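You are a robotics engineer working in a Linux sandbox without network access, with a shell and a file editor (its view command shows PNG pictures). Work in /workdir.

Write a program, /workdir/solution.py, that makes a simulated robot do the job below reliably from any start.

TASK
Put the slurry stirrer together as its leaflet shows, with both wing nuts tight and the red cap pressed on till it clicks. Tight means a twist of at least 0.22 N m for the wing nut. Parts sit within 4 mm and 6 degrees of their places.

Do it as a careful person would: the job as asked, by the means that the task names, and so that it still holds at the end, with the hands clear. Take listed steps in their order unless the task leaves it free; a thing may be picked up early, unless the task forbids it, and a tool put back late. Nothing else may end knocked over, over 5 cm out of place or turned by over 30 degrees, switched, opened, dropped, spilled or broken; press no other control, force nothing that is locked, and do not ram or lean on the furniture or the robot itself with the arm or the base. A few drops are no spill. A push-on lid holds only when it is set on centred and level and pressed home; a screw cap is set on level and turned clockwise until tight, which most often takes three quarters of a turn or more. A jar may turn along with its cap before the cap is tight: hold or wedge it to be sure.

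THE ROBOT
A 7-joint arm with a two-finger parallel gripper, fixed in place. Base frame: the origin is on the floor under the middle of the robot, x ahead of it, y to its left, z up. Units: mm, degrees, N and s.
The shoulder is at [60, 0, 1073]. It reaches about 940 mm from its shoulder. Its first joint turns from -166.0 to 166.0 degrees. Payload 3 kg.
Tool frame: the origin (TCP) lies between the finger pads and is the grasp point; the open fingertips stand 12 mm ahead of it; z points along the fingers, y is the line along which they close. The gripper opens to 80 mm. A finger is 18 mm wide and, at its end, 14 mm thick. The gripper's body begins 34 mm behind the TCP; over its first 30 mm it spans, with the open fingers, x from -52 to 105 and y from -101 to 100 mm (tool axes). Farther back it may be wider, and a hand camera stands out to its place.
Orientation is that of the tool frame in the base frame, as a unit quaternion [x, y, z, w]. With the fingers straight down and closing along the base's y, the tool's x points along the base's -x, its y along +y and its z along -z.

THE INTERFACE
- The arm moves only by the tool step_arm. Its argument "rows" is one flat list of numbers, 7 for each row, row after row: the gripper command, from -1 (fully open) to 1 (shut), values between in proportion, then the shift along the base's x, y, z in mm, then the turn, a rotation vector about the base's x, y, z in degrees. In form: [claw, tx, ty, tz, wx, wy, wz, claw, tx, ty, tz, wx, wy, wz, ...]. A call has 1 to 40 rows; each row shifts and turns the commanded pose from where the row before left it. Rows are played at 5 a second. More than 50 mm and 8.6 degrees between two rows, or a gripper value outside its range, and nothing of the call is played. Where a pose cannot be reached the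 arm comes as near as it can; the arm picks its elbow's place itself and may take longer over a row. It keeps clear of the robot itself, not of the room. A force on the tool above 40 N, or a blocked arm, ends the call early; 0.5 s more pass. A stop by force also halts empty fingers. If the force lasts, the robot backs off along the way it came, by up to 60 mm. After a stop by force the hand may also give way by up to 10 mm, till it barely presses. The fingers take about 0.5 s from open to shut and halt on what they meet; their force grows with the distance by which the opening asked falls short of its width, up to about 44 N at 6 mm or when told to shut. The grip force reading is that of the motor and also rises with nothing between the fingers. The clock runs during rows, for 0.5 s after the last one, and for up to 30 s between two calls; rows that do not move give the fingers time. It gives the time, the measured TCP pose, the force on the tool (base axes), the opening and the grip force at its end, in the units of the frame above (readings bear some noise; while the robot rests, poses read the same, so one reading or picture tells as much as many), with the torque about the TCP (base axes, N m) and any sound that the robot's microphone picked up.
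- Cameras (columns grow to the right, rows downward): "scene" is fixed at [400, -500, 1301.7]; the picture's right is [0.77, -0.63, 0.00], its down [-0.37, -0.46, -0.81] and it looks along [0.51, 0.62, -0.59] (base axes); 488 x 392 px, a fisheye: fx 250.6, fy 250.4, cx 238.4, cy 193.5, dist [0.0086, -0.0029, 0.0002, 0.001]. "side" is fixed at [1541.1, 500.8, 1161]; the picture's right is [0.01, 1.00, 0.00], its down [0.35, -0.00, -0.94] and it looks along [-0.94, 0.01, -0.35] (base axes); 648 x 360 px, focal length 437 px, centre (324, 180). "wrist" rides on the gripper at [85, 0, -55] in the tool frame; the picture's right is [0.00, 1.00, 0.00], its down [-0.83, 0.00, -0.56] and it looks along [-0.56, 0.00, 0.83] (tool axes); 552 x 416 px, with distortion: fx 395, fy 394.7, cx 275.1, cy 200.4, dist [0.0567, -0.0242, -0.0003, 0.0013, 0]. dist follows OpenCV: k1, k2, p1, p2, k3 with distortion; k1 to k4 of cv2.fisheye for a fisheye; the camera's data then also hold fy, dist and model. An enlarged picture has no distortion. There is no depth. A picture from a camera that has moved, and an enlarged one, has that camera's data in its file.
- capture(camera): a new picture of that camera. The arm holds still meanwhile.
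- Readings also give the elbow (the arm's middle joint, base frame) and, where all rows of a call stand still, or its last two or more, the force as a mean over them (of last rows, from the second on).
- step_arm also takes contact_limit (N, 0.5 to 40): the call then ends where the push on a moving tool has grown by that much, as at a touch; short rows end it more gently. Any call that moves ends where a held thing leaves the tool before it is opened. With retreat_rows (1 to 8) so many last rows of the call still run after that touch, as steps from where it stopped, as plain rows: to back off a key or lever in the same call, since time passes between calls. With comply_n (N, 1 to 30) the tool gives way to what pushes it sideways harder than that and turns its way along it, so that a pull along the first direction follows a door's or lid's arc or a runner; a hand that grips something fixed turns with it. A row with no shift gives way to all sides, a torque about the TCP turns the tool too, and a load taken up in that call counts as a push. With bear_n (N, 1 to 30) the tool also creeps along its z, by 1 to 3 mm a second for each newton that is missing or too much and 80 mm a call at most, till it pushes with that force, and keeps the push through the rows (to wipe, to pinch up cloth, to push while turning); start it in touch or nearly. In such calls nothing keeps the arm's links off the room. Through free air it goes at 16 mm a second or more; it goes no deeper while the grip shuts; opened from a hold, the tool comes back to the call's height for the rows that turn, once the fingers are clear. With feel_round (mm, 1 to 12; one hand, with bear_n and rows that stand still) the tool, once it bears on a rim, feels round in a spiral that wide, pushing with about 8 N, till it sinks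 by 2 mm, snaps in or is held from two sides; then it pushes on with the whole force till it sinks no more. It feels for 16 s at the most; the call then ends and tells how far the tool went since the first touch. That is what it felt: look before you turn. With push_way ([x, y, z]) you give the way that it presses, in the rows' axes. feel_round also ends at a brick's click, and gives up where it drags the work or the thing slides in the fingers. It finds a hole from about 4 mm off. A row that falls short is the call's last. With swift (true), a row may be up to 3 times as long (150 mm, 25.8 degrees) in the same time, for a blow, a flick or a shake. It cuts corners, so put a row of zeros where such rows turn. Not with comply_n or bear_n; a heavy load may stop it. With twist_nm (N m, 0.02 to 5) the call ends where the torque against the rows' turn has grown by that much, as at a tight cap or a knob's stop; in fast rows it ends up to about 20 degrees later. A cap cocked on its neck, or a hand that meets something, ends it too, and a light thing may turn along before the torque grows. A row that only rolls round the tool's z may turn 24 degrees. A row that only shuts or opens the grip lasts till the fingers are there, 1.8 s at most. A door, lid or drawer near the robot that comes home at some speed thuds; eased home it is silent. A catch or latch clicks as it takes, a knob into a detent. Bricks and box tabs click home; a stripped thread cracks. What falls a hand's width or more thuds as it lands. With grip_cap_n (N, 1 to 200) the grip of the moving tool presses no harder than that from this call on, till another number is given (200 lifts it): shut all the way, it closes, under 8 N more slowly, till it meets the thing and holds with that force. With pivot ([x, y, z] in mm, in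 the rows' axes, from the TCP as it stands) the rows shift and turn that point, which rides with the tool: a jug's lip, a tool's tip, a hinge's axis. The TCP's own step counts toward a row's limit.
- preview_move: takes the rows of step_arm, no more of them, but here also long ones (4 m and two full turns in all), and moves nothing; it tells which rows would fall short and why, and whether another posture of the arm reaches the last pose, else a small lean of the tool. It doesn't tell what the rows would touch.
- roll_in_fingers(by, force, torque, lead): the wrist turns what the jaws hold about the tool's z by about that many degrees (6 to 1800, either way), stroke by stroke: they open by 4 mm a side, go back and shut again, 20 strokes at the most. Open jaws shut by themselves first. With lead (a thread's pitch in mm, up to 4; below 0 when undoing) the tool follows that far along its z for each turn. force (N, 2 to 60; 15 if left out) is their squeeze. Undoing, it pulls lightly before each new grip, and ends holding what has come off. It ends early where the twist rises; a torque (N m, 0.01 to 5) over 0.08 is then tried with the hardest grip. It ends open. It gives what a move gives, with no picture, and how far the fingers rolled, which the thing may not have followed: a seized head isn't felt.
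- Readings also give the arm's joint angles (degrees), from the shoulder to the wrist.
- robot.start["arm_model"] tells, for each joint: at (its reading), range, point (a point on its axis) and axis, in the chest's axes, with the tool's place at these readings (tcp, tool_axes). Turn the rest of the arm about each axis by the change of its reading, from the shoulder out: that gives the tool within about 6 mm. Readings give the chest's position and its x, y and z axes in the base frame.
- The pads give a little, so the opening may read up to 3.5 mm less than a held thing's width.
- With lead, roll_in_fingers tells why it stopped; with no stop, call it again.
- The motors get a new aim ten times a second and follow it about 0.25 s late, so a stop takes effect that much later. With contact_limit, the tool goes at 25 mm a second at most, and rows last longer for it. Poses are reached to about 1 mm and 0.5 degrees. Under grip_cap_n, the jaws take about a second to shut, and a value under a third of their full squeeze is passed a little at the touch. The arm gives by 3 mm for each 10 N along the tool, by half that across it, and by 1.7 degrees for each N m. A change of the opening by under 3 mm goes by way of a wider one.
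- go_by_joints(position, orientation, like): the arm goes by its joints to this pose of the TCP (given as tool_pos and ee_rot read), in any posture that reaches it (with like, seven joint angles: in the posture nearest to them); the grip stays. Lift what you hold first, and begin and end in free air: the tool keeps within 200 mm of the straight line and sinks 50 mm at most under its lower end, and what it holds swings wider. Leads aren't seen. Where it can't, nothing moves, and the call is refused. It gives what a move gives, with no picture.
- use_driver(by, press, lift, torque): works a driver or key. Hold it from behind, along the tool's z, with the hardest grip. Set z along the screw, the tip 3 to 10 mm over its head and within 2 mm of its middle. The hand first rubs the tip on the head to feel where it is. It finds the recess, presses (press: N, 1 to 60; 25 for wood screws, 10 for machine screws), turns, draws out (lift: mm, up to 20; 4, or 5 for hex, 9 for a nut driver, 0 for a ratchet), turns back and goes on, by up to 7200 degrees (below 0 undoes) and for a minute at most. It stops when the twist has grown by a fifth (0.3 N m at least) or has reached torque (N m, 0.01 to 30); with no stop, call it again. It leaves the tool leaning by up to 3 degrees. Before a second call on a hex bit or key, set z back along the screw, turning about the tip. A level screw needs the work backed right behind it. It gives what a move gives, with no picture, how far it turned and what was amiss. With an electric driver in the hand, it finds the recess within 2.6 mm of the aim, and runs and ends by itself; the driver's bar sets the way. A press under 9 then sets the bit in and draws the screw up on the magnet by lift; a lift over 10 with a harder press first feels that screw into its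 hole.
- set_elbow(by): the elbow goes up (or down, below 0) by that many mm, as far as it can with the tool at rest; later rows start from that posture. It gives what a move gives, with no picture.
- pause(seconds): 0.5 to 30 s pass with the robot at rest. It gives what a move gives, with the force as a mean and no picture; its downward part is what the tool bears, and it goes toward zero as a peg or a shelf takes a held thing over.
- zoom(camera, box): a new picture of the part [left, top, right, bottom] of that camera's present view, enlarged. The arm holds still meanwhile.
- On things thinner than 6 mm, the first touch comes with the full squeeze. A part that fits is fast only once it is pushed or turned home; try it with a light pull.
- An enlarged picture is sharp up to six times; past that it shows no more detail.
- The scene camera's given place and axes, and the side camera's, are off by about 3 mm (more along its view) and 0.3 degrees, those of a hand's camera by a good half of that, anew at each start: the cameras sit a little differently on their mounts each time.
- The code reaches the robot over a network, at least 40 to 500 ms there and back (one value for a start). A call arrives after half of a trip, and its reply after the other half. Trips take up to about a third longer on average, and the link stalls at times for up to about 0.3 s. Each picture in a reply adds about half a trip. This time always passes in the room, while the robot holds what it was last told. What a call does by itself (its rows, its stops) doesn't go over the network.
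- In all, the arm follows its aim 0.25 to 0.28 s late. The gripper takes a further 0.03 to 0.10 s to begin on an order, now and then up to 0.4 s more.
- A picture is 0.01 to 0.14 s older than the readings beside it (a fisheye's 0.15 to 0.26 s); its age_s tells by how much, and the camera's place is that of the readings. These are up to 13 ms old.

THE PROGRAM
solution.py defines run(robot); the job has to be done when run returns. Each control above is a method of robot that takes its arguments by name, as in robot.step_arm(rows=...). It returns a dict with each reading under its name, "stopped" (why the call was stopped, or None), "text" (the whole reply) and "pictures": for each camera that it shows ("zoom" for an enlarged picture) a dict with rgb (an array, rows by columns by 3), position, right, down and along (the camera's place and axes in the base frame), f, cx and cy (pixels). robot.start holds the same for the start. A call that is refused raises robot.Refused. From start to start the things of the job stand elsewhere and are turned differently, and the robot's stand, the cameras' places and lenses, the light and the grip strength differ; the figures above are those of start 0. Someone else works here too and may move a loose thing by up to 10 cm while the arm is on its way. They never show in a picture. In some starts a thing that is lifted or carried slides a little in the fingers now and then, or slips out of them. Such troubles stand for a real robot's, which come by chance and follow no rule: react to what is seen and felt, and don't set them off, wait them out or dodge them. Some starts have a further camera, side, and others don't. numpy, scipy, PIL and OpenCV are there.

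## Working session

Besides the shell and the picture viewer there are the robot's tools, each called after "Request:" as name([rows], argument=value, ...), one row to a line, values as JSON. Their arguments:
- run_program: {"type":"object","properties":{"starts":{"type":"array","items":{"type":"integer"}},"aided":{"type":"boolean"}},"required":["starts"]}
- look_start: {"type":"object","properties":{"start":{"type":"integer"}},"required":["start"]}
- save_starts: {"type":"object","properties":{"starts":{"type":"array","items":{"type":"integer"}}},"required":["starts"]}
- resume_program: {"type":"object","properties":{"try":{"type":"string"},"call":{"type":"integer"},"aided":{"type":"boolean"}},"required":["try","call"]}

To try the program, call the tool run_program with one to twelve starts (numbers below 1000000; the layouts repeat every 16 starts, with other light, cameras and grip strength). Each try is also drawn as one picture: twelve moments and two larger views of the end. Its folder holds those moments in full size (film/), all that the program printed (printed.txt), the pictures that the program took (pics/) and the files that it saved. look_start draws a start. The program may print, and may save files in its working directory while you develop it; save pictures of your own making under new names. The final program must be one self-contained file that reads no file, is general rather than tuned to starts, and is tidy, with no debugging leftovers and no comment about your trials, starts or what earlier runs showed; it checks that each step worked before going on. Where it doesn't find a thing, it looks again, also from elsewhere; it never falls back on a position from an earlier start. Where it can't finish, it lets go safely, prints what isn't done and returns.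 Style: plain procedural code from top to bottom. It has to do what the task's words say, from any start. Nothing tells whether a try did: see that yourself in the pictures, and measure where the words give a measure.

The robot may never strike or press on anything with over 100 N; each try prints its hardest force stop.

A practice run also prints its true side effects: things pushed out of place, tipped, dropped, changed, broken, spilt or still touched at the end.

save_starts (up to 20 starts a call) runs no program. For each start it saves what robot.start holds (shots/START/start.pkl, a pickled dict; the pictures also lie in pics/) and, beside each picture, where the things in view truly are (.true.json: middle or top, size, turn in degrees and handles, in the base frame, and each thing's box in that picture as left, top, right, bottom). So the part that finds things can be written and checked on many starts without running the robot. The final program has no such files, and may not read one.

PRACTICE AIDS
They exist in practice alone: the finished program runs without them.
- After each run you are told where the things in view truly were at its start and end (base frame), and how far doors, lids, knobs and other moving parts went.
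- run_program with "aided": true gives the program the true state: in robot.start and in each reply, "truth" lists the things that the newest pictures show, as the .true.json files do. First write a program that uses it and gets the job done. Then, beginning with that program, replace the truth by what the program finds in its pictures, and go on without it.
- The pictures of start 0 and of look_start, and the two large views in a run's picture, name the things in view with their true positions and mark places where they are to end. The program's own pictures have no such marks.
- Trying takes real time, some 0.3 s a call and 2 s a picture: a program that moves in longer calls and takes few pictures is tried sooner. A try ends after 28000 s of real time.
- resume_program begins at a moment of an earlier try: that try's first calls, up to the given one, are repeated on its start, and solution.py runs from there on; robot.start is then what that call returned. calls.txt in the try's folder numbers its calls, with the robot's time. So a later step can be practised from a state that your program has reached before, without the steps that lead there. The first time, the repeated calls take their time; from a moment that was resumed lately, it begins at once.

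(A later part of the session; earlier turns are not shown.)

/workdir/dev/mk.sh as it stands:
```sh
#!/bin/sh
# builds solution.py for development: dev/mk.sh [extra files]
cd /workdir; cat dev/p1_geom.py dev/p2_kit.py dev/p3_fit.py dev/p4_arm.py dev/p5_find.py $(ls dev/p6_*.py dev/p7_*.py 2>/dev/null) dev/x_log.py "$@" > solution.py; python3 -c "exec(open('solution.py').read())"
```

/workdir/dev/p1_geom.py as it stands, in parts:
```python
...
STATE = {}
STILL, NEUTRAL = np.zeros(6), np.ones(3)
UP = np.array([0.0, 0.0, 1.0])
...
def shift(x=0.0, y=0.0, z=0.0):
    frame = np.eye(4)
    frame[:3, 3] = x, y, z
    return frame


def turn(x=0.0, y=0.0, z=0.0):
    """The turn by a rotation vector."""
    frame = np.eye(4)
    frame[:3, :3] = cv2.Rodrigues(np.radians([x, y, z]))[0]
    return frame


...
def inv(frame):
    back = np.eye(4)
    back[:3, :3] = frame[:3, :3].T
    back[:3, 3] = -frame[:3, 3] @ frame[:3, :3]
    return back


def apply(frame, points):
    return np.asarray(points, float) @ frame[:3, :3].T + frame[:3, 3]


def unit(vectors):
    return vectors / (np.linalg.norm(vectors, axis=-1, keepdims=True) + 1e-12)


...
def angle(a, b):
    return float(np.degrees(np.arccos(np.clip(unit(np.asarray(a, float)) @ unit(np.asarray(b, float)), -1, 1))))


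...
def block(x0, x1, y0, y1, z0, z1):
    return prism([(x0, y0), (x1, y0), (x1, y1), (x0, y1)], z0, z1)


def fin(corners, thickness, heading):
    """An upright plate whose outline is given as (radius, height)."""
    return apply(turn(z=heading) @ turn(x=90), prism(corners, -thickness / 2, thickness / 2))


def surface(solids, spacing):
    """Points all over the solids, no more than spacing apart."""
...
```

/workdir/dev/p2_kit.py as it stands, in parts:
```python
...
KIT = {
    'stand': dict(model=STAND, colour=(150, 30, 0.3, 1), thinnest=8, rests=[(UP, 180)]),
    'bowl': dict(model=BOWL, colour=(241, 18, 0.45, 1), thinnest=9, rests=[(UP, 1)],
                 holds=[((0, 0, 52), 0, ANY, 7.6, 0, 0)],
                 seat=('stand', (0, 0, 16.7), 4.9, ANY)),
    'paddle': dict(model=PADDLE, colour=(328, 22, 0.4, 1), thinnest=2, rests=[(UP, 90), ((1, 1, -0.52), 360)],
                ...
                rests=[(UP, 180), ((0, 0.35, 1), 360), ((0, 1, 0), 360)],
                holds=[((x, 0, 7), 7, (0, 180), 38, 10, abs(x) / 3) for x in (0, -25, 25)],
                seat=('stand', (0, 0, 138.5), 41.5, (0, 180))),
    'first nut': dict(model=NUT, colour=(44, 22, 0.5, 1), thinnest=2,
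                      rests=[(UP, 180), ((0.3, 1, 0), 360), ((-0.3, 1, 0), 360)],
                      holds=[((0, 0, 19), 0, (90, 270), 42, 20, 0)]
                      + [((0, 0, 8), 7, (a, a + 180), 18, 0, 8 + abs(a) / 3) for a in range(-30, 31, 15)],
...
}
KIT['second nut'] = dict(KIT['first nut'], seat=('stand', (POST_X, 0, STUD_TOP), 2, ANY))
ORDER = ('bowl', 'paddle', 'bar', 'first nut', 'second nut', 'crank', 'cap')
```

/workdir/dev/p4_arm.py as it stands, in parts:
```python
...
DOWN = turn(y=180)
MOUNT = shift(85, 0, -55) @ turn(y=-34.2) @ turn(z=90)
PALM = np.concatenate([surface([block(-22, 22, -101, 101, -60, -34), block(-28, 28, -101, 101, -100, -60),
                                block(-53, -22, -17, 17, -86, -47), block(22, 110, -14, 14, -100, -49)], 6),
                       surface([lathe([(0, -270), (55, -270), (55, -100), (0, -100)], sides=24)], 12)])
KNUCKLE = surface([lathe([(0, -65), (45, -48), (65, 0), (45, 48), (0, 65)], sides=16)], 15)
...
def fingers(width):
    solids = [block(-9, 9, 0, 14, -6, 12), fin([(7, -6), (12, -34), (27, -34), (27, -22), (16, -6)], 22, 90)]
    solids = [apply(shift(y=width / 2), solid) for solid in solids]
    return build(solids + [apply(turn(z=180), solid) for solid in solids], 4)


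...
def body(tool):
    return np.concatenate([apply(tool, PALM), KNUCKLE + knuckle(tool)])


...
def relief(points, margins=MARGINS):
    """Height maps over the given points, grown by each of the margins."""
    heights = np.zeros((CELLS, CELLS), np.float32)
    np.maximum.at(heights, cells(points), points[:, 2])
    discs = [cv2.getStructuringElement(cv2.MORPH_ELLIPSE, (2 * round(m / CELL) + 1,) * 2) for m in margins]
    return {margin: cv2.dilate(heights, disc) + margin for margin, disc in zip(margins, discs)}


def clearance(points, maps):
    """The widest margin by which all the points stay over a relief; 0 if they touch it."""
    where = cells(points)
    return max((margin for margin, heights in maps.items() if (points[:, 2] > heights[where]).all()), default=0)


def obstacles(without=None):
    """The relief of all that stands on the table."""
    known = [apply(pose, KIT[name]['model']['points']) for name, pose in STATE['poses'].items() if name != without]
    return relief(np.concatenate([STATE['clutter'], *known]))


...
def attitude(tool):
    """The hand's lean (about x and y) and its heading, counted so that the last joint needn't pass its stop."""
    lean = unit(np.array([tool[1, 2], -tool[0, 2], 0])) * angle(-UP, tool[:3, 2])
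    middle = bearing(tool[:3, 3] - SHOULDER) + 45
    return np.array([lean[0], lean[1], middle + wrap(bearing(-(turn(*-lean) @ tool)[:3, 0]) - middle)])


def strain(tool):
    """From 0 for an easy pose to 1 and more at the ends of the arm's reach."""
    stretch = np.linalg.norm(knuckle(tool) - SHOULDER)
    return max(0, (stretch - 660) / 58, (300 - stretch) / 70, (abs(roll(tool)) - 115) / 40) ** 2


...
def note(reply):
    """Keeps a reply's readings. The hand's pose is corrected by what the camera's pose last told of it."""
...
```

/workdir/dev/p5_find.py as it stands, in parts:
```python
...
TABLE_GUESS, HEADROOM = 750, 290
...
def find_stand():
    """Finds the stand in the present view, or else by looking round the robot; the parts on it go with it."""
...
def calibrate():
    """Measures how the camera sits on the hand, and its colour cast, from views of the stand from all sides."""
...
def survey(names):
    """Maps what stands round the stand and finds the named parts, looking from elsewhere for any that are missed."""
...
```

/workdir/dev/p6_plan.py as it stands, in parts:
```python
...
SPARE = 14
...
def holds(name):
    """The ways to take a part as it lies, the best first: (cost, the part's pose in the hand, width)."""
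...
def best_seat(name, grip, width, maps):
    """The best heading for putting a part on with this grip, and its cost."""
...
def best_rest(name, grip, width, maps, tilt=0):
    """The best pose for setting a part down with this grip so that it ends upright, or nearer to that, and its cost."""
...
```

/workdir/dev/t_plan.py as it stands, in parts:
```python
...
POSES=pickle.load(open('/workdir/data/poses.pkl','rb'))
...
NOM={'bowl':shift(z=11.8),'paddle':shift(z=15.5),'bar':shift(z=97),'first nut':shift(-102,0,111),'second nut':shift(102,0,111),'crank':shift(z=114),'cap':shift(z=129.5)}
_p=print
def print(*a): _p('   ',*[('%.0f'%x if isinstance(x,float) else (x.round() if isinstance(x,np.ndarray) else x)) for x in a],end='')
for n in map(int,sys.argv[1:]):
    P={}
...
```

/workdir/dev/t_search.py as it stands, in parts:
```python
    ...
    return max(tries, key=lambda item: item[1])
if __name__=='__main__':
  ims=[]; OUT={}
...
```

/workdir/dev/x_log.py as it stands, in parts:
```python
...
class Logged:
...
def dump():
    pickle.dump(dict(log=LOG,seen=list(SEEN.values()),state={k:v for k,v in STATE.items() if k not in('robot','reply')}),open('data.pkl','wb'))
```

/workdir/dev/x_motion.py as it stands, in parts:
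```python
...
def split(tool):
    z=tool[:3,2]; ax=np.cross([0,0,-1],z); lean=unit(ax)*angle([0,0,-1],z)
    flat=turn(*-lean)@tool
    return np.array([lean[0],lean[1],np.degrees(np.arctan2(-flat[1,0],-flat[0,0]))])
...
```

View /workdir/v/hand.png

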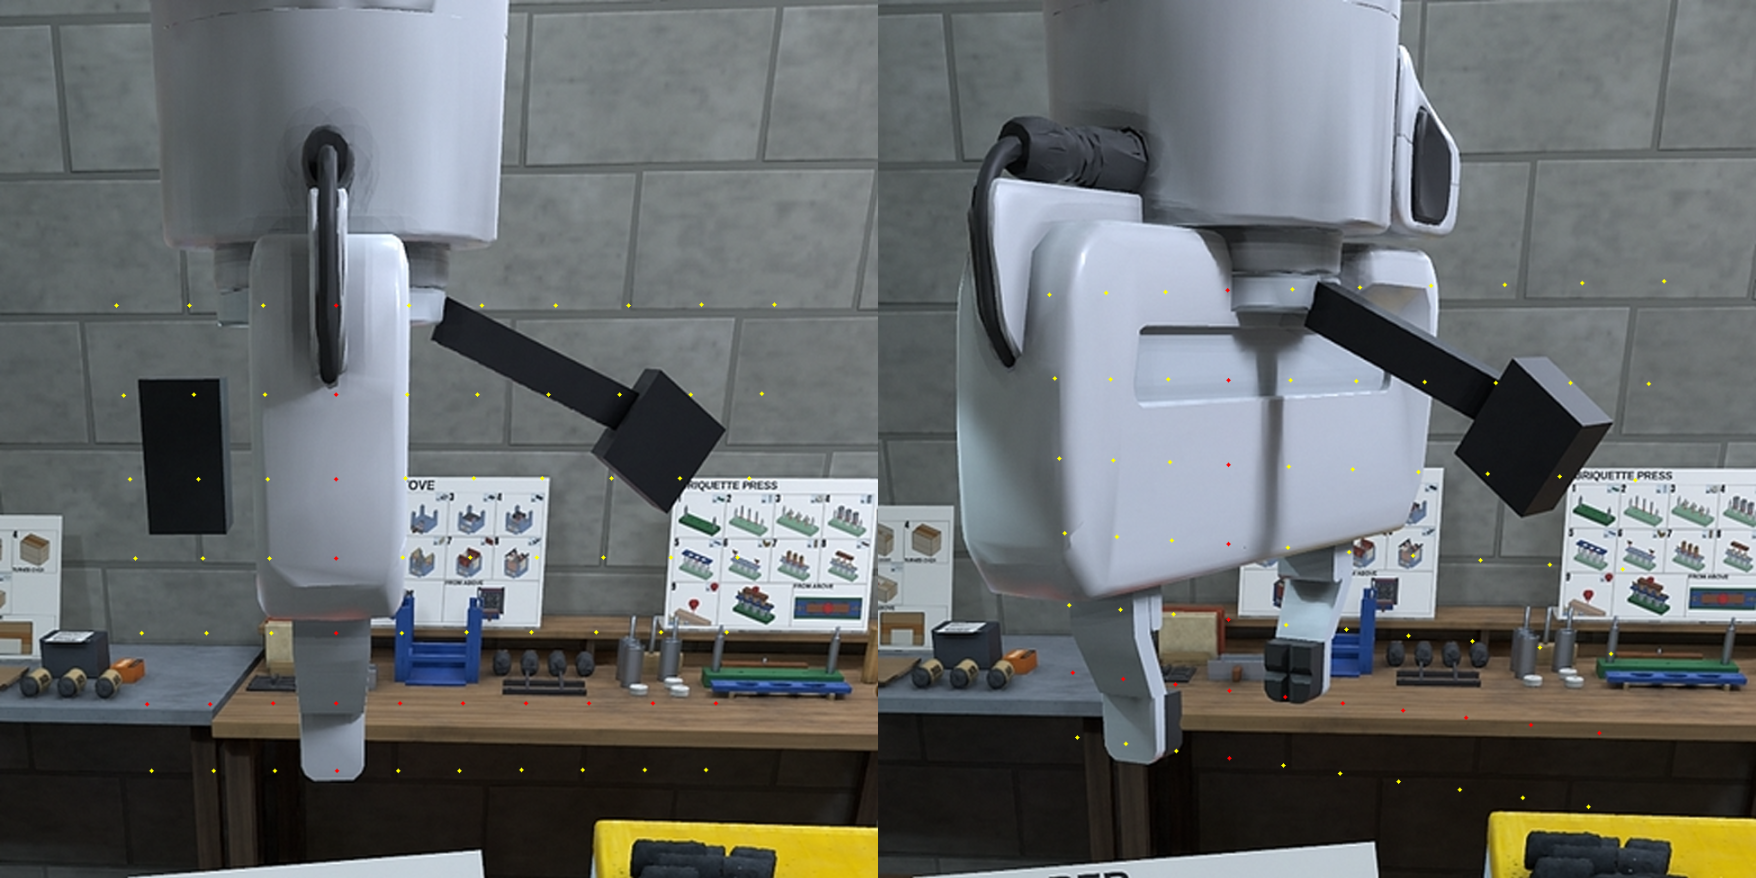

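```bash
cd /workdir; python3 - <<'E'
import re
p='dev/p4_arm.py'; s=open(p).read()
s=s.replace("""PALM = np.concatenate([surface([block(-22, 22, -101, 101, -60, -34), block(-28, 28, -101, 101, -100, -60),
                                block(-53, -22, -17, 17, -86, -47), block(22, 110, -14, 14, -100, -49)], 6),
""","""PALM = np.concatenate([surface([block(-20, 20, -101, 101, -60, -34), block(-26, 26, -101, 101, -100, -60),
                                block(-53, -22, -17, 17, -86, -47),
                                fin([(26, -102), (90, -88), (110, -71), (96, -50), (72, -65), (26, -88)], 28, 0)], 5),
""")
open(p,'w').write(s)
p='dev/p2_kit.py'; s=open(p).read()
s=s.replace("holds=[((x, 0, 7), 7, (0, 180), 38, 10, abs(x) / 3) for x in (0, -25, 25)]","holds=[((x, 0, 7), 7, (0, 180), 38, 10, abs(x) / 4) for x in (0, -35, 35, -70, 70, -90, 90)]")
s=s.replace("holds=[((0, 0, 19), 0, (90, 270), 42, 20, 0)]","holds=[((0, 0, 19), 2, (90, 270), 42, 20, 0), ((0, 0, 13), 2, (90, 270), 42, 20, 10)]")
open(p,'w').write(s)
E
cat > dev/t_hold.py <<'E'
exec(open('/workdir/dev/t_plan.py').read().split('for n in map')[0])
def setup(n,upto):
    P={}
    for k,p in POSES[n]:
        if k=='nut': k='second nut' if 'first nut' in P else 'first nut'
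        P[k]=p
    S=P['stand']
    for k,p in P.items():
        low=apply(p,KIT[k]['model']['points'])[:,2].min(); q=apply(inv(S),apply(p,KIT[k]['model']['points']).mean(0))
        P[k]=shift(z=(759 if abs(q[0])<310 and q[1]>-215 and (angle(p[:3,2],UP)<5 or angle(p[:3,2],UP)>60) else 750)-low)@p
    STATE.update(poses=P,seats={},floor=759,blocked=[],flats=[P[k][:3,3] for k in('bowl','paddle','bar') if angle(P[k][:3,2],UP)<4],clutter=np.concatenate([apply(S,surface([block(-615,-345,-255,165,0,86)],3)),apply(S@shift(571,41)@turn(z=18),surface([block(-210,210,-97,0,0,260)],5))]))
    for name in ORDER[:ORDER.index(upto)]: P[name]=S@NOM[name]
    return P,S
if __name__=='__main__':
    name=sys.argv[2]; P,S=setup(int(sys.argv[1]),name)
    _p((inv(S)@P[name]).round(2))
    maps=obstacles(without=name)
    for cost,grip,width in holds(name)[:int(sys.argv[3])]:
        t=P[name]@inv(grip); r=best_rest(name,grip,width,maps,angle(P[name][:3,2],UP))
        _p('%.0f'%cost,width,'tcp in part',inv(grip)[:3,3].round(),'dir',inv(grip)[:3,2].round(2),'att',attitude(t).round(),'room',clearance(body(t),maps),'strain %.2f'%strain(t),'seat',np.round(best_seat(name,grip,width,maps)),'rest %.0f'%r[0], None if r[1] is None else round(angle(r[1][:3,2],UP)))
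E
python3 dev/t_hold.py 9 "second nut" 30; python3 dev/t_hold.py 1 "second nut" 30;  python3 dev/t_hold.py 2 "crank" 12; python3 dev/t_hold.py 2 "bar" 12
```

```text
[[   0.84    0.26   -0.47 -288.76]
 [  -0.45   -0.14   -0.88 -223.7 ]
 [  -0.29    0.96    0.     -0.04]
 [   0.      0.      0.      1.  ]]
[[  -0.07   -0.01   -1.   -314.24]
 [  -0.95   -0.31    0.07 -109.09]
 [  -0.31    0.95    0.01   -0.03]
 [   0.      0.      0.      1.  ]]
[[  -0.86   -0.52    0.    118.94]
 [   0.5    -0.83   -0.23 -234.87]
 [   0.12   -0.2     0.97   -5.5 ]
 [   0.      0.      0.      1.  ]]
21 21.8 tcp in part [ 1. -1. 14.] dir [-0.13  0.17 -0.98] att [  0.  -1. 103.] room 15 strain 0.11 seat [inf  0.] rest 24 10
21 21.8 tcp in part [ 1. -1. 14.] dir [-0.13  0.09 -0.99] att [  1.  -6. 103.] room 25 strain 0.24 seat [48.  0.] rest 17 10
25 21.8 tcp in part [ 2. -1. 17.] dir [-0.26 -0.   -0.97] att [ -5. -13. 102.] room 25 strain 0.20 seat [40.  0.] rest 14 0
26 21.8 tcp in part [-0. -1. 14.] dir [ 0.    0.17 -0.99] att [  7.   0. 103.] room 15 strain 0.24 seat [inf  0.] rest 20 10
28 21.8 tcp in part [ 1. -0. 16.] dir [-0.13 -0.   -0.99] att [  2. -11. 103.] room 25 strain 0.40 seat [38.  0.] rest 12 0
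29 19 tcp in part [55. -1. 36.] dir [-0.13  0.22 -0.97] att [-1.  1. 44.] room 45 strain 0.00 seat [inf  0.] rest 14 0
30 19 tcp in part [56. -1. 36.] dir [-0.18  0.18 -0.97] att [-3. -2. 58.] room 45 strain 0.00 seat [inf  0.] rest 14 0
30 19 tcp in part [56. -0. 36.] dir [-0.22  0.13 -0.97] att [-5. -5. 73.] room 45 strain 0.00 seat [inf  0.] rest 12 0
32 19 tcp in part [56. -0. 36.] dir [-0.25  0.07 -0.97] att [-5. -9. 88.] room 45 strain 0.00 seat [inf  0.] rest 14 0
32 19 tcp in part [56. -1. 36.] dir [-0.19  0.33 -0.92] att [-6.  7. 44.] room 45 strain 0.00 seat [inf  0.] rest 17 0
32 19 tcp in part [56. -1. 36.] dir [-0.27  0.27 -0.92] att [-10.   2.  58.] room 45 strain 0.00 seat [inf  0.] rest 17 0
32 19 tcp in part [56. -1. 36.] dir [-0.33  0.19 -0.92] att [-12.  -3.  73.] room 45 strain 0.00 seat [inf  0.] rest 15 0
[[  -1.      0.03   -0.      2.26]
 [  -0.03   -1.      0.   -148.13]
 [  -0.      0.      1.      0.11]
 [   0.      0.      0.      1.  ]]
40 38 tcp in part [92.  0. 16.] dir [-0.26 -0.   -0.97] att [-10. -11. 137.] room 15 strain 0.00 seat [ 16. 180.] rest 16 0
41 38 tcp in part [91.  0. 15.] dir [-0.13 -0.   -0.99] att [ -5.  -5. 137.] room 9 strain 0.00 seat [ 14. 180.] rest 10 0
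48 38 tcp in part [73.  0. 16.] dir [-0.5  -0.   -0.87] att [-21. -22. 137.] room 9 strain 0.00 seat [inf  0.] rest 23 0
48 38 tcp in part [-94.   0.  16.] dir [ 0.5   0.   -0.87] att [ 20.  22. 137.] room 15 strain 0.00 seat [inf  0.] rest 19 0
49 38 tcp in part [93.  0. 16.] dir [-0.38 -0.   -0.92] att [-16. -16. 137.] room 9 strain 0.00 seat [ 18. 180.] rest 20 10
50 38 tcp in part [-93.   0.  16.] dir [ 0.38  0.   -0.92] att [ 15.  17. 137.] room 9 strain 0.00 seat [ 18. 180.] rest 17 0
51 38 tcp in part [74.  0. 17.] dir [-0.61 -0.   -0.79] att [-26. -27. 137.] room 9 strain 0.00 seat [inf  0.] rest 28 0
55 38 tcp in part [73.  0. 16.] dir [-0.38 -0.   -0.92] att [-16. -16. 137.] room 5 strain 0.00 seat [ 18. 180.] rest 20 10
58 38 tcp in part [-92.   0.  15.] dir [ 0.26 -0.   -0.97] att [ 10.  11. 137.] room 5 strain 0.00 seat [ 16. 180.] rest 14 0
59 38 tcp in part [-94.   0.  16.] dir [ 0.5  -0.   -0.87] att [ 20.  22. -43.] room 15 strain 0.35 seat [inf  0.] rest 25 10
60 38 tcp in part [-93.   0.  16.] dir [ 0.38 -0.   -0.92] att [ 15.  17. -43.] room 9 strain 0.35 seat [18.  0.] rest 20 10
62 38 tcp in part [-94.   0.  17.] dir [ 0.61 -0.   -0.79] att [ 25.  28. -43.] room 15 strain 0.34 seat [inf  0.] rest 28 0
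```

```bash
cd /workdir; cat > /tmp/a.py <<'E'
import sys
__name__='x'
exec(open('/workdir/dev/t_hold.py').read())
name='second nut'; P,S=setup(9,name)
pose=P[name]; points = apply(pose, KIT[name]['model']['points']); maps, own = obstacles(without=name), relief(points, (2,))
point, ahead, headings, width, askew, cost=KIT[name]['holds'][0]
tips = fingers(round(width + SPARE))['points']
for heading, lean in itertools.product(headings, np.arange(-180, 180, 15)):
    square = pose @ shift(*point) @ turn(z=heading) @ DOWN @ turn(y=lean)
    if square[2, 2] > -0.6: continue
    slope = np.degrees(np.arcsin(square[2, 1])); ease=min(askew,abs(slope))
    axis = square[:3, :3].T @ unit(np.cross(UP, square[:3, 1]))
    tool = square @ turn(*axis * ease * np.sign(slope)) @ shift(z=-ahead)
    lift = max(0, points[:, 2].min() + 1.5 - apply(tool, tips)[:, 2].min()); tool=shift(z=lift)@tool
    _p(heading,lean,round(slope),tool[:3,1].round(2),round(lift,1),clearance(apply(tool,tips),own),clearance(apply(tool,PALM),own),clearance(body(tool),maps),clearance(apply(tool,tips),maps),body(tool)[:,2].min().round(),round(strain(tool),2),attitude(tool).round())
E
python3 /tmp/a.py
```

```text
90 45 17 [-0.29  0.96  0.  ] 6.0 2 2 0 0 734.0 0 [ 13. -43.  17.]
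90 60 17 [-0.29  0.96  0.  ] 5.7 2 2 0 0 762.0 0 [  9. -29.  17.]
90 75 17 [-0.29  0.96  0.  ] 4.5 2 2 0 0 789.0 0 [  4. -14.  17.]
90 90 17 [-0.29  0.96  0.  ] 2.5 2 2 0 0 797.0 0 [-0.  0. 17.]
90 105 17 [-0.29  0.96  0.  ] 4.5 2 2 0 0 793.0 0 [-4. 14. 17.]
90 120 17 [-0.29  0.96  0.  ] 5.7 2 2 0 0 780.0 0 [-9. 29. 17.]
90 135 17 [-0.29  0.96  0.  ] 5.9 2 2 0 2 762.0 0 [-13.  43.  17.]
270 -135 -17 [ 0.29 -0.96 -0.  ] 5.9 2 2 0 2 734.0 0 [-13.  43. 197.]
270 -120 -17 [ 0.29 -0.96 -0.  ] 5.7 2 2 0 0 762.0 0 [ -9.  29. 197.]
270 -105 -17 [ 0.29 -0.96 -0.  ] 4.5 2 2 0 0 789.0 0 [ -4.  14. 197.]
270 -90 -17 [ 0.29 -0.96 -0.  ] 2.5 2 2 0 0 797.0 0 [ -0.   0. 197.]
270 -75 -17 [ 0.29 -0.96 -0.  ] 4.5 2 2 0 0 793.0 0 [  4. -14. 197.]
270 -60 -17 [ 0.29 -0.96 -0.  ] 5.7 2 2 0 0 781.0 0 [  9. -29. 197.]
270 -45 -17 [ 0.29 -0.96 -0.  ] 6.0 2 2 0 0 762.0 0 [ 13. -43. 197.]
```

```bash
cd /workdir; cat > dev/c2.py <<'E'

def run(robot):
    STATE.update(robot=Logged(robot), mount=MOUNT, bias=np.zeros(6), gains=NEUTRAL, claw=-1.0, held=None, poses={}, seats={},
                 clutter=np.zeros((0, 3)), floor=TABLE_GUESS, flats=[], blocked=[])
    note(robot.start)
    try:
        find_stand(); calibrate(); survey(ORDER)
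    finally: dump()
E
dev/mk.sh dev/c2.py
```

```text
(no output)
```

Request:
run_program(starts=[17,18,19,20,21,22,23,24,25,27,29,30], aided=true)

```text
start 17: the program ran to its end; ended at 149 s after 87 calls; force stops 0; side effects: none; picture: runs/016_start17/film.png
truly, at the start (base frame, mm): small stirrer bowl middle [583.0, 417.0, 795.0], turned -90.0 degrees; stirrer paddle middle [675.0, -32.0, 820.0], turned 6.0 degrees; bridge bar middle [428.0, 195.0, 766.0], turned -88.0 degrees; crank middle [483.0, -16.0, 782.0], turned -100.0 degrees; wing nut middle [467.0, 524.0, 759.0], turned -4.0 degrees; wing nut middle [342.0, 239.0, 763.0], turned 73.0 degrees; shaft cap middle [561.0, 5.0, 768.0], turned 6.0 degrees; stirrer leaflet middle [615.0, -354.0, 883.0], turned -70.0 degrees; stirrer stand middle [578.0, 195.0, 819.0], turned -90.0 degrees; plywood work board middle [528.0, 195.0, 754.0], turned -90.0 degrees
truly, at the end (base frame, mm): small stirrer bowl middle [583.0, 417.0, 795.0], turned -90.0 degrees; stirrer paddle middle [675.0, -32.0, 820.0], turned 6.0 degrees; bridge bar middle [428.0, 195.0, 766.0], turned -88.0 degrees; crank middle [483.0, -16.0, 782.0], turned -100.0 degrees; wing nut middle [467.0, 524.0, 759.0], turned -4.0 degrees; wing nut middle [342.0, 239.0, 763.0], turned 73.0 degrees; shaft cap middle [561.0, 5.0, 768.0], turned 6.0 degrees; stirrer leaflet middle [615.0, -354.0, 883.0], turned -70.0 degrees; stirrer stand middle [578.0, 195.0, 819.0], turned -90.0 degrees; plywood work board middle [528.0, 195.0, 754.0], turned -90.0 degrees

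start 18: the program ran to its end; ended at 174 s after 87 calls; force stops 0; side effects: none; picture: runs/016_start18/film.png
truly, at the start (base frame, mm): small stirrer bowl middle [223.0, 672.0, 795.0], turned -45.0 degrees; stirrer paddle middle [547.0, 377.0, 820.0], turned -25.0 degrees; bridge bar middle [271.0, 405.0, 766.0], turned -43.0 degrees; crank middle [282.0, 284.0, 779.0], turned 104.0 degrees; wing nut middle [151.0, 542.0, 772.0], turned 156.0 degrees; wing nut middle [59.0, 541.0, 772.0], turned 163.0 degrees; shaft cap middle [346.0, 243.0, 768.0], turned -159.0 degrees; plywood work board middle [342.0, 476.0, 754.0], turned -45.0 degrees
truly, at the end (base frame, mm): small stirrer bowl middle [223.0, 672.0, 795.0], turned -45.0 degrees; stirrer paddle middle [547.0, 377.0, 820.0], turned -25.0 degrees; bridge bar middle [271.0, 405.0, 766.0], turned -43.0 degrees; crank middle [282.0, 284.0, 779.0], turned 104.0 degrees; wing nut middle [151.0, 542.0, 772.0], turned 156.0 degrees; wing nut middle [59.0, 541.0, 772.0], turned 163.0 degrees; shaft cap middle [346.0, 243.0, 768.0], turned -159.0 degrees; plywood work board middle [342.0, 476.0, 754.0], turned -45.0 degrees; stirrer stand middle [377.0, 511.0, 819.0], turned -45.0 degrees

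start 19: the program ran to its end; ended at 192 s after 89 calls; force stops 0; side effects: none; picture: runs/016_start19/film.png
truly, at the start (base frame, mm): small stirrer bowl middle [672.0, -153.0, 795.0], turned -135.0 degrees; stirrer paddle middle [432.0, -534.0, 820.0], turned -82.0 degrees; bridge bar middle [405.0, -200.0, 766.0], turned -133.0 degrees; crank middle [368.0, -411.0, 782.0], turned -176.0 degrees; wing nut middle [406.0, -89.0, 765.0], turned -43.0 degrees; wing nut middle [622.0, 0.0, 772.0], turned -115.0 degrees; shaft cap middle [266.0, -214.0, 759.0], turned 173.0 degrees; plywood work board middle [476.0, -271.0, 754.0], turned -135.0 degrees; stirrer stand middle [511.0, -306.0, 819.0], turned -135.0 degrees
truly, at the end (base frame, mm): small stirrer bowl middle [672.0, -153.0, 795.0], turned -135.0 degrees; stirrer paddle middle [432.0, -534.0, 820.0], turned -82.0 degrees; bridge bar middle [405.0, -200.0, 766.0], turned -133.0 degrees; crank middle [368.0, -411.0, 782.0], turned -176.0 degrees; wing nut middle [406.0, -89.0, 765.0], turned -43.0 degrees; wing nut middle [622.0, 0.0, 772.0], turned -115.0 degrees; shaft cap middle [266.0, -214.0, 759.0], turned 173.0 degrees; plywood work board middle [476.0, -271.0, 754.0], turned -135.0 degrees; stirrer stand middle [511.0, -306.0, 819.0], turned -135.0 degrees

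start 20: the program ran to its end; ended at 142 s after 79 calls; force stops 0; side effects: none; picture: runs/016_start20/film.png
truly, at the start (base frame, mm): small stirrer bowl middle [330.0, 707.0, 795.0], turned -45.0 degrees; stirrer paddle middle [735.0, 486.0, 818.0], turned -46.0 degrees; bridge bar middle [377.0, 441.0, 766.0], turned -43.0 degrees; crank middle [487.0, 209.0, 778.0], turned 173.0 degrees; wing nut middle [138.0, 590.0, 772.0], turned 139.0 degrees; wing nut middle [421.0, 315.0, 772.0], turned 103.0 degrees; shaft cap middle [345.0, 387.0, 768.0], turned 91.0 degrees
truly, at the end (base frame, mm): small stirrer bowl middle [330.0, 707.0, 795.0], turned -45.0 degrees; stirrer paddle middle [735.0, 486.0, 818.0], turned -46.0 degrees; bridge bar middle [377.0, 441.0, 766.0], turned -43.0 degrees; crank middle [487.0, 209.0, 778.0], turned 173.0 degrees; wing nut middle [138.0, 590.0, 772.0], turned 139.0 degrees; wing nut middle [421.0, 315.0, 772.0], turned 103.0 degrees; shaft cap middle [345.0, 387.0, 768.0], turned 91.0 degrees; plywood work board middle [448.0, 511.0, 754.0], turned -45.0 degrees; stirrer stand middle [483.0, 547.0, 819.0], turned -45.0 degrees

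start 21: the program ran to its end; ended at 246 s after 109 calls; force stops 0; side effects: none; picture: runs/016_start21/film.png
truly, at the start (base frame, mm): small stirrer bowl middle [294.0, 813.0, 795.0], turned -45.0 degrees; stirrer paddle middle [600.0, 518.0, 820.0], turned 113.0 degrees; bridge bar middle [342.0, 547.0, 766.0], turned -43.0 degrees; crank middle [540.0, 435.0, 782.0], turned 139.0 degrees; wing nut middle [116.0, 714.0, 772.0], turned 35.0 degrees; shaft cap middle [288.0, 524.0, 768.0], turned 162.0 degrees
truly, at the end (base frame, mm): small stirrer bowl middle [294.0, 813.0, 795.0], turned -45.0 degrees; stirrer paddle middle [600.0, 518.0, 820.0], turned 113.0 degrees; bridge bar middle [342.0, 547.0, 766.0], turned -43.0 degrees; crank middle [540.0, 435.0, 782.0], turned 139.0 degrees; wing nut middle [116.0, 714.0, 772.0], turned 35.0 degrees; wing nut middle [182.0, 777.0, 772.0], turned 144.0 degrees; shaft cap middle [288.0, 524.0, 768.0], turned 162.0 degrees; plywood work board middle [412.0, 617.0, 754.0], turned -45.0 degrees; stirrer stand middle [448.0, 653.0, 819.0], turned -45.0 degrees

start 22: the program ran to its end; ended at 151 s after 79 calls; force stops 0; side effects: none; picture: runs/016_start22/film.png
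truly, at the start (base frame, mm): small stirrer bowl middle [179.0, 805.0, 795.0], turned -130.0 degrees; stirrer paddle middle [524.0, 462.0, 820.0], turned 42.0 degrees; bridge bar middle [235.0, 511.0, 766.0], turned -43.0 degrees; crank middle [453.0, 357.0, 782.0], turned -147.0 degrees; wing nut middle [83.0, 574.0, 772.0], turned -143.0 degrees; wing nut middle [203.0, 456.0, 772.0], turned 126.0 degrees; shaft cap middle [168.0, 510.0, 768.0], turned 137.0 degrees; plywood work board middle [306.0, 582.0, 754.0], turned -45.0 degrees; stirrer stand middle [342.0, 617.0, 819.0], turned -45.0 degrees
truly, at the end (base frame, mm): small stirrer bowl middle [179.0, 805.0, 795.0], turned -130.0 degrees; stirrer paddle middle [524.0, 462.0, 820.0], turned 42.0 degrees; bridge bar middle [235.0, 511.0, 766.0], turned -43.0 degrees; crank middle [453.0, 357.0, 782.0], turned -147.0 degrees; wing nut middle [83.0, 574.0, 772.0], turned -143.0 degrees; wing nut middle [203.0, 456.0, 772.0], turned 126.0 degrees; shaft cap middle [168.0, 510.0, 768.0], turned 137.0 degrees; plywood work board middle [306.0, 582.0, 754.0], turned -45.0 degrees; stirrer stand middle [342.0, 617.0, 819.0], turned -45.0 degrees

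start 23: the program ran to its end; ended at 122 s after 79 calls; force stops 0; side effects: none; picture: runs/016_start23/film.png
truly, at the start (base frame, mm): small stirrer bowl middle [330.0, 636.0, 795.0], turned -45.0 degrees; stirrer paddle middle [683.0, 402.0, 820.0], turned -134.0 degrees; bridge bar middle [377.0, 370.0, 766.0], turned -43.0 degrees; crank middle [625.0, 308.0, 782.0], turned 73.0 degrees; wing nut middle [213.0, 421.0, 763.0], turned 166.0 degrees; wing nut middle [159.0, 467.0, 763.0], turned -165.0 degrees; shaft cap middle [348.0, 283.0, 759.0], turned 175.0 degrees; plywood work board middle [448.0, 441.0, 754.0], turned -45.0 degrees; stirrer stand middle [483.0, 476.0, 819.0], turned -45.0 degrees
truly, at the end (base frame, mm): small stirrer bowl middle [330.0, 636.0, 795.0], turned -45.0 degrees; stirrer paddle middle [683.0, 402.0, 820.0], turned -134.0 degrees; bridge bar middle [377.0, 370.0, 766.0], turned -43.0 degrees; crank middle [625.0, 308.0, 782.0], turned 73.0 degrees; wing nut middle [213.0, 421.0, 763.0], turned 166.0 degrees; wing nut middle [159.0, 467.0, 763.0], turned -165.0 degrees; shaft cap middle [348.0, 283.0, 759.0], turned 175.0 degrees; plywood work board middle [448.0, 441.0, 754.0], turned -45.0 degrees; stirrer stand middle [483.0, 476.0, 819.0], turned -45.0 degrees

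start 24: the program ran to its end; ended at 169 s after 79 calls; force stops 0; side effects: none; picture: runs/016_start24/film.png
truly, at the start (base frame, mm): small stirrer bowl middle [583.0, 617.0, 795.0], turned -90.0 degrees; stirrer paddle middle [626.0, 180.0, 820.0], turned -26.0 degrees; bridge bar middle [412.0, 424.0, 766.0], turned 70.0 degrees; crank middle [455.0, 257.0, 782.0], turned -132.0 degrees; wing nut middle [397.0, 697.0, 772.0], turned -93.0 degrees; wing nut middle [408.0, 652.0, 772.0], turned 4.0 degrees; shaft cap middle [505.0, 168.0, 768.0], turned -97.0 degrees; stirrer leaflet middle [619.0, -176.0, 883.0], turned -72.0 degrees
truly, at the end (base frame, mm): small stirrer bowl middle [583.0, 617.0, 795.0], turned -90.0 degrees; stirrer paddle middle [626.0, 180.0, 820.0], turned -26.0 degrees; bridge bar middle [412.0, 424.0, 766.0], turned 70.0 degrees; crank middle [455.0, 257.0, 782.0], turned -132.0 degrees; wing nut middle [397.0, 697.0, 772.0], turned -93.0 degrees; wing nut middle [408.0, 652.0, 772.0], turned 4.0 degrees; shaft cap middle [505.0, 168.0, 768.0], turned -97.0 degrees; stirrer leaflet middle [619.0, -176.0, 883.0], turned -72.0 degrees

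start 25: the program ran to its end; ended at 133 s after 79 calls; force stops 0; side effects: none; picture: runs/016_start25/film.png
truly, at the start (base frame, mm): small stirrer bowl middle [400.0, 707.0, 795.0], turned -45.0 degrees; stirrer paddle middle [723.0, 412.0, 820.0], turned -25.0 degrees; bridge bar middle [390.0, 428.0, 766.0], turned 152.0 degrees; crank middle [533.0, 318.0, 782.0], turned 169.0 degrees; wing nut middle [229.0, 641.0, 772.0], turned 23.0 degrees; wing nut middle [180.0, 589.0, 759.0], turned -73.0 degrees; shaft cap middle [635.0, 228.0, 768.0], turned 123.0 degrees; plywood work board middle [518.0, 511.0, 754.0], turned -45.0 degrees; stirrer stand middle [554.0, 547.0, 819.0], turned -45.0 degrees
truly, at the end (base frame, mm): small stirrer bowl middle [400.0, 707.0, 795.0], turned -45.0 degrees; stirrer paddle middle [723.0, 412.0, 820.0], turned -25.0 degrees; bridge bar middle [390.0, 428.0, 766.0], turned 152.0 degrees; crank middle [533.0, 318.0, 782.0], turned 169.0 degrees; wing nut middle [229.0, 641.0, 772.0], turned 23.0 degrees; wing nut middle [180.0, 589.0, 759.0], turned -73.0 degrees; shaft cap middle [635.0, 228.0, 768.0], turned 123.0 degrees; stirrer leaflet middle [980.0, 169.0, 883.0], turned -28.0 degrees

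start 27: the program ran to its end; ended at 175 s after 89 calls; force stops 0; side effects: none; picture: runs/016_start27/film.png
truly, at the start (base frame, mm): small stirrer bowl middle [330.0, 707.0, 795.0], turned -45.0 degrees; stirrer paddle middle [692.0, 471.0, 820.0], turned 137.0 degrees; bridge bar middle [386.0, 373.0, 766.0], turned -62.0 degrees; crank middle [584.0, 187.0, 780.0], turned 131.0 degrees; wing nut middle [293.0, 534.0, 772.0], turned 163.0 degrees; wing nut middle [170.0, 530.0, 763.0], turned 114.0 degrees; shaft cap middle [658.0, 325.0, 768.0], turned -20.0 degrees; low brown carton middle [112.0, 854.0, 797.0], turned 135.0 degrees; plywood work board middle [448.0, 511.0, 754.0], turned -45.0 degrees
truly, at the end (base frame, mm): small stirrer bowl middle [330.0, 707.0, 795.0], turned -45.0 degrees; stirrer paddle middle [692.0, 471.0, 820.0], turned 137.0 degrees; bridge bar middle [386.0, 373.0, 766.0], turned -62.0 degrees; crank middle [584.0, 187.0, 780.0], turned 131.0 degrees; wing nut middle [293.0, 534.0, 772.0], turned 163.0 degrees; wing nut middle [170.0, 530.0, 763.0], turned 114.0 degrees; shaft cap middle [658.0, 325.0, 768.0], turned -20.0 degrees; stirrer leaflet middle [897.0, 184.0, 883.0], turned -25.0 degrees

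start 29: the program ran to its end; ended at 222 s after 129 calls; force stops 0; side effects: none; picture: runs/016_start29/film.png
truly, at the start (base frame, mm): small stirrer bowl middle [188.0, 636.0, 795.0], turned -45.0 degrees; stirrer paddle middle [598.0, 415.0, 817.0], turned -76.0 degrees; bridge bar middle [235.0, 370.0, 766.0], turned -43.0 degrees; crank middle [424.0, 260.0, 782.0], turned -55.0 degrees; wing nut middle [83.0, 386.0, 763.0], turned -32.0 degrees; wing nut middle [206.0, 261.0, 763.0], turned -42.0 degrees; shaft cap middle [404.0, 161.0, 768.0], turned -50.0 degrees; plywood work board middle [306.0, 441.0, 754.0], turned -45.0 degrees; stirrer stand middle [342.0, 476.0, 819.0], turned -45.0 degrees
truly, at the end (base frame, mm): small stirrer bowl middle [188.0, 636.0, 795.0], turned -45.0 degrees; stirrer paddle middle [598.0, 415.0, 817.0], turned -76.0 degrees; bridge bar middle [235.0, 370.0, 766.0], turned -43.0 degrees; crank middle [424.0, 260.0, 782.0], turned -55.0 degrees; wing nut middle [83.0, 386.0, 763.0], turned -32.0 degrees; wing nut middle [206.0, 261.0, 763.0], turned -42.0 degrees; shaft cap middle [404.0, 161.0, 768.0], turned -50.0 degrees; plywood work board middle [306.0, 441.0, 754.0], turned -45.0 degrees; stirrer stand middle [342.0, 476.0, 819.0], turned -45.0 degrees

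start 30: the program ran to its end; ended at 135 s after 83 calls; force stops 0; side effects: none; picture: runs/016_start30/film.png
truly, at the start (base frame, mm): small stirrer bowl middle [336.0, 745.0, 795.0], turned -136.0 degrees; stirrer paddle middle [748.0, 466.0, 819.0], turned 52.0 degrees; bridge bar middle [365.0, 462.0, 766.0], turned -65.0 degrees; crank middle [586.0, 412.0, 782.0], turned -148.0 degrees; wing nut middle [209.0, 562.0, 772.0], turned -58.0 degrees; wing nut middle [262.0, 432.0, 763.0], turned -36.0 degrees; shaft cap middle [682.0, 356.0, 768.0], turned -126.0 degrees; plywood work board middle [448.0, 511.0, 754.0], turned -45.0 degrees; stirrer stand middle [483.0, 547.0, 819.0], turned -45.0 degrees
truly, at the end (base frame, mm): small stirrer bowl middle [336.0, 745.0, 795.0], turned -136.0 degrees; stirrer paddle middle [748.0, 466.0, 819.0], turned 52.0 degrees; bridge bar middle [365.0, 462.0, 766.0], turned -65.0 degrees; crank middle [586.0, 412.0, 782.0], turned -148.0 degrees; wing nut middle [209.0, 562.0, 772.0], turned -58.0 degrees; wing nut middle [262.0, 432.0, 763.0], turned -36.0 degrees; shaft cap middle [682.0, 356.0, 768.0], turned -126.0 degrees; stirrer leaflet middle [903.0, 188.0, 883.0], turned -28.0 degrees
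```

```bash
cd /workdir; mkdir -p data/s; for r in 016_start17 016_start18 016_start19 016_start20 016_start21 016_start22 016_start23 016_start24 016_start25 016_start27 016_start29 016_start30 014_start0 014_start10 014_start12; do n=${r#*start}; cp runs/$r/data.pkl data/s/$((n%16)).pkl; done; for n in 19 21 27 29; do echo == $n; cat runs/016_start$n/out.txt; done; grep -c True runs/016*/out.txt
```

```text
== 19
   5    8 stand score 0.58 colour 0.88
   5    8 find stand [ 500.85 -348.16  760.  ] True
  25   37 calibrated [ 0.92 -0.25 -0.65 -0.    0.01  0.06  0.16 -0.01  1.1   0.16 -0.01 -0.13] 0.54
  53   91 bowl score 0.56 colour 0.94
  53   91 find bowl [ 697.92 -151.21  768.82] True
  57  102 paddle score 0.66 colour 0.62
  57  102 find paddle [ 434.43 -536.25  768.82] True
  59  109 find bar [823.87 -75.13 768.82] False
  61  115 find bar [ 337.32 -245.44  768.82] False
  65  129 bar score 0.40 colour 0.23
  65  129 find bar [ 423.84 -528.63  768.82] True
  67  140 find first nut [ 871.6  -157.4   768.82] False
  69  145 find first nut [ 412.45 -184.98  768.82] False
  73  154 first nut score 0.66 colour 0.38
  73  154 find first nut [619.96   0.72 768.82] True
  75  159 find second nut [ 871.6  -157.4   768.82] False
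  77  164 find second nut [ 412.45 -184.98  768.82] False
  81  172 second nut score 0.58 colour 0.73
  81  172 find second nut [406.74 -93.91 768.82] True
  85  181 crank score 0.49 colour 0.75
  85  181 find crank [ 364.89 -409.65  768.82] True
  89  191 cap score 0.46 colour 0.87
  89  191 find cap [ 263.46 -217.27  768.82] True
== 21
   5   16 stand score 0.49 colour 0.91
   5   16 find stand [566.16 675.67 760.  ] True
  25   47 calibrated [-0.55  1.86 -2.38  0.01  0.02 -0.63 -2.54  0.7  -0.95  0.2   0.04 -0.  ] 0.55
  53  106 bowl score 0.57 colour 0.87
  53  106 find bowl [296.82 844.57 768.48] True
  53  106 find paddle [ 466.22 1043.67  768.48] False
  57  120 paddle score 0.68 colour 0.54
  57  120 find paddle [605.91 510.96 768.48] True
  57  120 find bar [214.43 971.88 768.48] False
  59  126 find bar [386.83 482.02 768.48] False
  61  131 find bar [272.75 591.8  768.48] False
  63  139 find bar [159.48 863.31 768.48] False
  65  144 find bar [628.87 508.87 768.48] False
  69  156 first nut score 0.70 colour 0.37
  69  156 find first nut [116.42 714.14 768.48] True
  71  160 find second nut [325.81 552.44 768.48] False
  73  164 find second nut [358.46 531.56 768.48] False
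  75  168 find second nut [293.04 589.07 768.48] False
  79  181 second nut score 0.53 colour 0.34
  79  181 find second nut [183.42 776.5  768.48] True
  83  192 crank score 0.55 colour 0.66
  83  192 find crank [550.05 423.93 768.48] True
  87  202 cap score 0.64 colour 0.84
  87  202 find cap [287.49 522.35 768.48] True
 109  245 bar score 0.69 colour 0.84
 109  245 find bar [361.13 490.57 768.48] True
== 27
   3    8 find stand [627.   552.11 760.  ] False
  11   24 stand score 0.54 colour 0.87
  11   24 find stand [485.69 534.34 760.  ] True
  31   52 calibrated [ 1.87  2.97  0.05 -0.01 -0.01  0.02 -0.81 -2.58 -0.15  0.07 -0.    0.05] 0.54
  59  100 bowl score 0.57 colour 0.93
  59  100 find bowl [329.39 739.47 769.06] True
  63  112 paddle score 0.63 colour 0.52
  63  112 find paddle [700.64 471.37 769.06] True
  65  121 find bar [266.88 875.73 769.06] False
  69  130 bar score 0.74 colour 0.86
  69  130 find bar [401.12 347.73 769.06] True
  73  138 first nut score 0.66 colour 0.37
  73  138 find first nut [291.28 532.32 769.06] True
  77  146 second nut score 0.67 colour 0.38
  77  146 find second nut [173.56 528.53 769.06] True
  81  159 crank score 0.24 colour 0.24
  81  159 find crank [741.51 339.26 769.06] False
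  85  166 crank score 0.58 colour 0.64
  85  166 find crank [590.04 176.24 769.06] True
  89  175 cap score 0.61 colour 0.83
  89  175 find cap [655.37 324.73 769.06] True
== 29
   5    6 stand score 0.58 colour 0.88
   5    6 find stand [335.43 471.8  760.  ] True
  25   28 calibrated [ 0.27  0.32  0.76 -0.    0.02 -0.12  0.29  1.73 -0.27  0.22 -0.03  0.16] 0.51
  53   70 bowl score 0.56 colour 0.94
  53   70 find bowl [181.17 659.56 769.19] True
  57   79 paddle score 0.35 colour 0.60
  57   79 find paddle [614.9  422.77 769.19] True
  59   84 find bar [280.2  305.31 769.19] False
  61   87 find bar [208.45 397.04 769.19] False
  63   92 find bar [  6.96 684.09 769.19] False
  65  100 find bar [ 808.28 -201.11  769.19] False
  67  107 find first nut [210.88 381.62 769.19] False
  69  110 find first nut [255.5  352.4  769.19] False
  71  114 find first nut [ -6.98 620.37 769.19] False
  75  122 first nut score 0.20 colour 0.59
  75  122 find first nut [-58.64 573.19 769.19] False
  77  126 find first nut [180.32 403.51 769.19] False
  79  130 find second nut [210.88 381.62 769.19] False
  81  133 find second nut [255.5  352.4  769.19] False
  83  137 find second nut [ -6.98 620.37 769.19] False
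  87  145 second nut score 0.21 colour 0.54
  87  145 find second nut [-58.64 573.19 769.19] False
  89  149 find second nut [180.32 403.51 769.19] False
  93  157 crank score 0.48 colour 0.63
  93  157 find crank [416.8  267.74 769.19] True
  97  166 cap score 0.52 colour 0.84
  97  166 find cap [403.22 160.57 769.19] True
 117  198 find bar [178.02 394.61 769.19] False
 121  205 bar score 0.69 colour 0.87
 121  205 find bar [255.94 313.94 769.19] True
 125  212 first nut score 0.60 colour 0.77
 125  212 find first nut [ 81.82 386.55 769.19] True
 129  221 second nut score 0.60 colour 0.79
 129  221 find second nut [204.82 261.58 769.19] True
runs/016_start17/out.txt:8
runs/016_start18/out.txt:8
runs/016_start19/out.txt:8
runs/016_start20/out.txt:8
runs/016_start21/out.txt:8
runs/016_start22/out.txt:8
runs/016_start23/out.txt:8
runs/016_start24/out.txt:8
runs/016_start25/out.txt:8
runs/016_start27/out.txt:8
runs/016_start29/out.txt:8
runs/016_start30/out.txt:8
```

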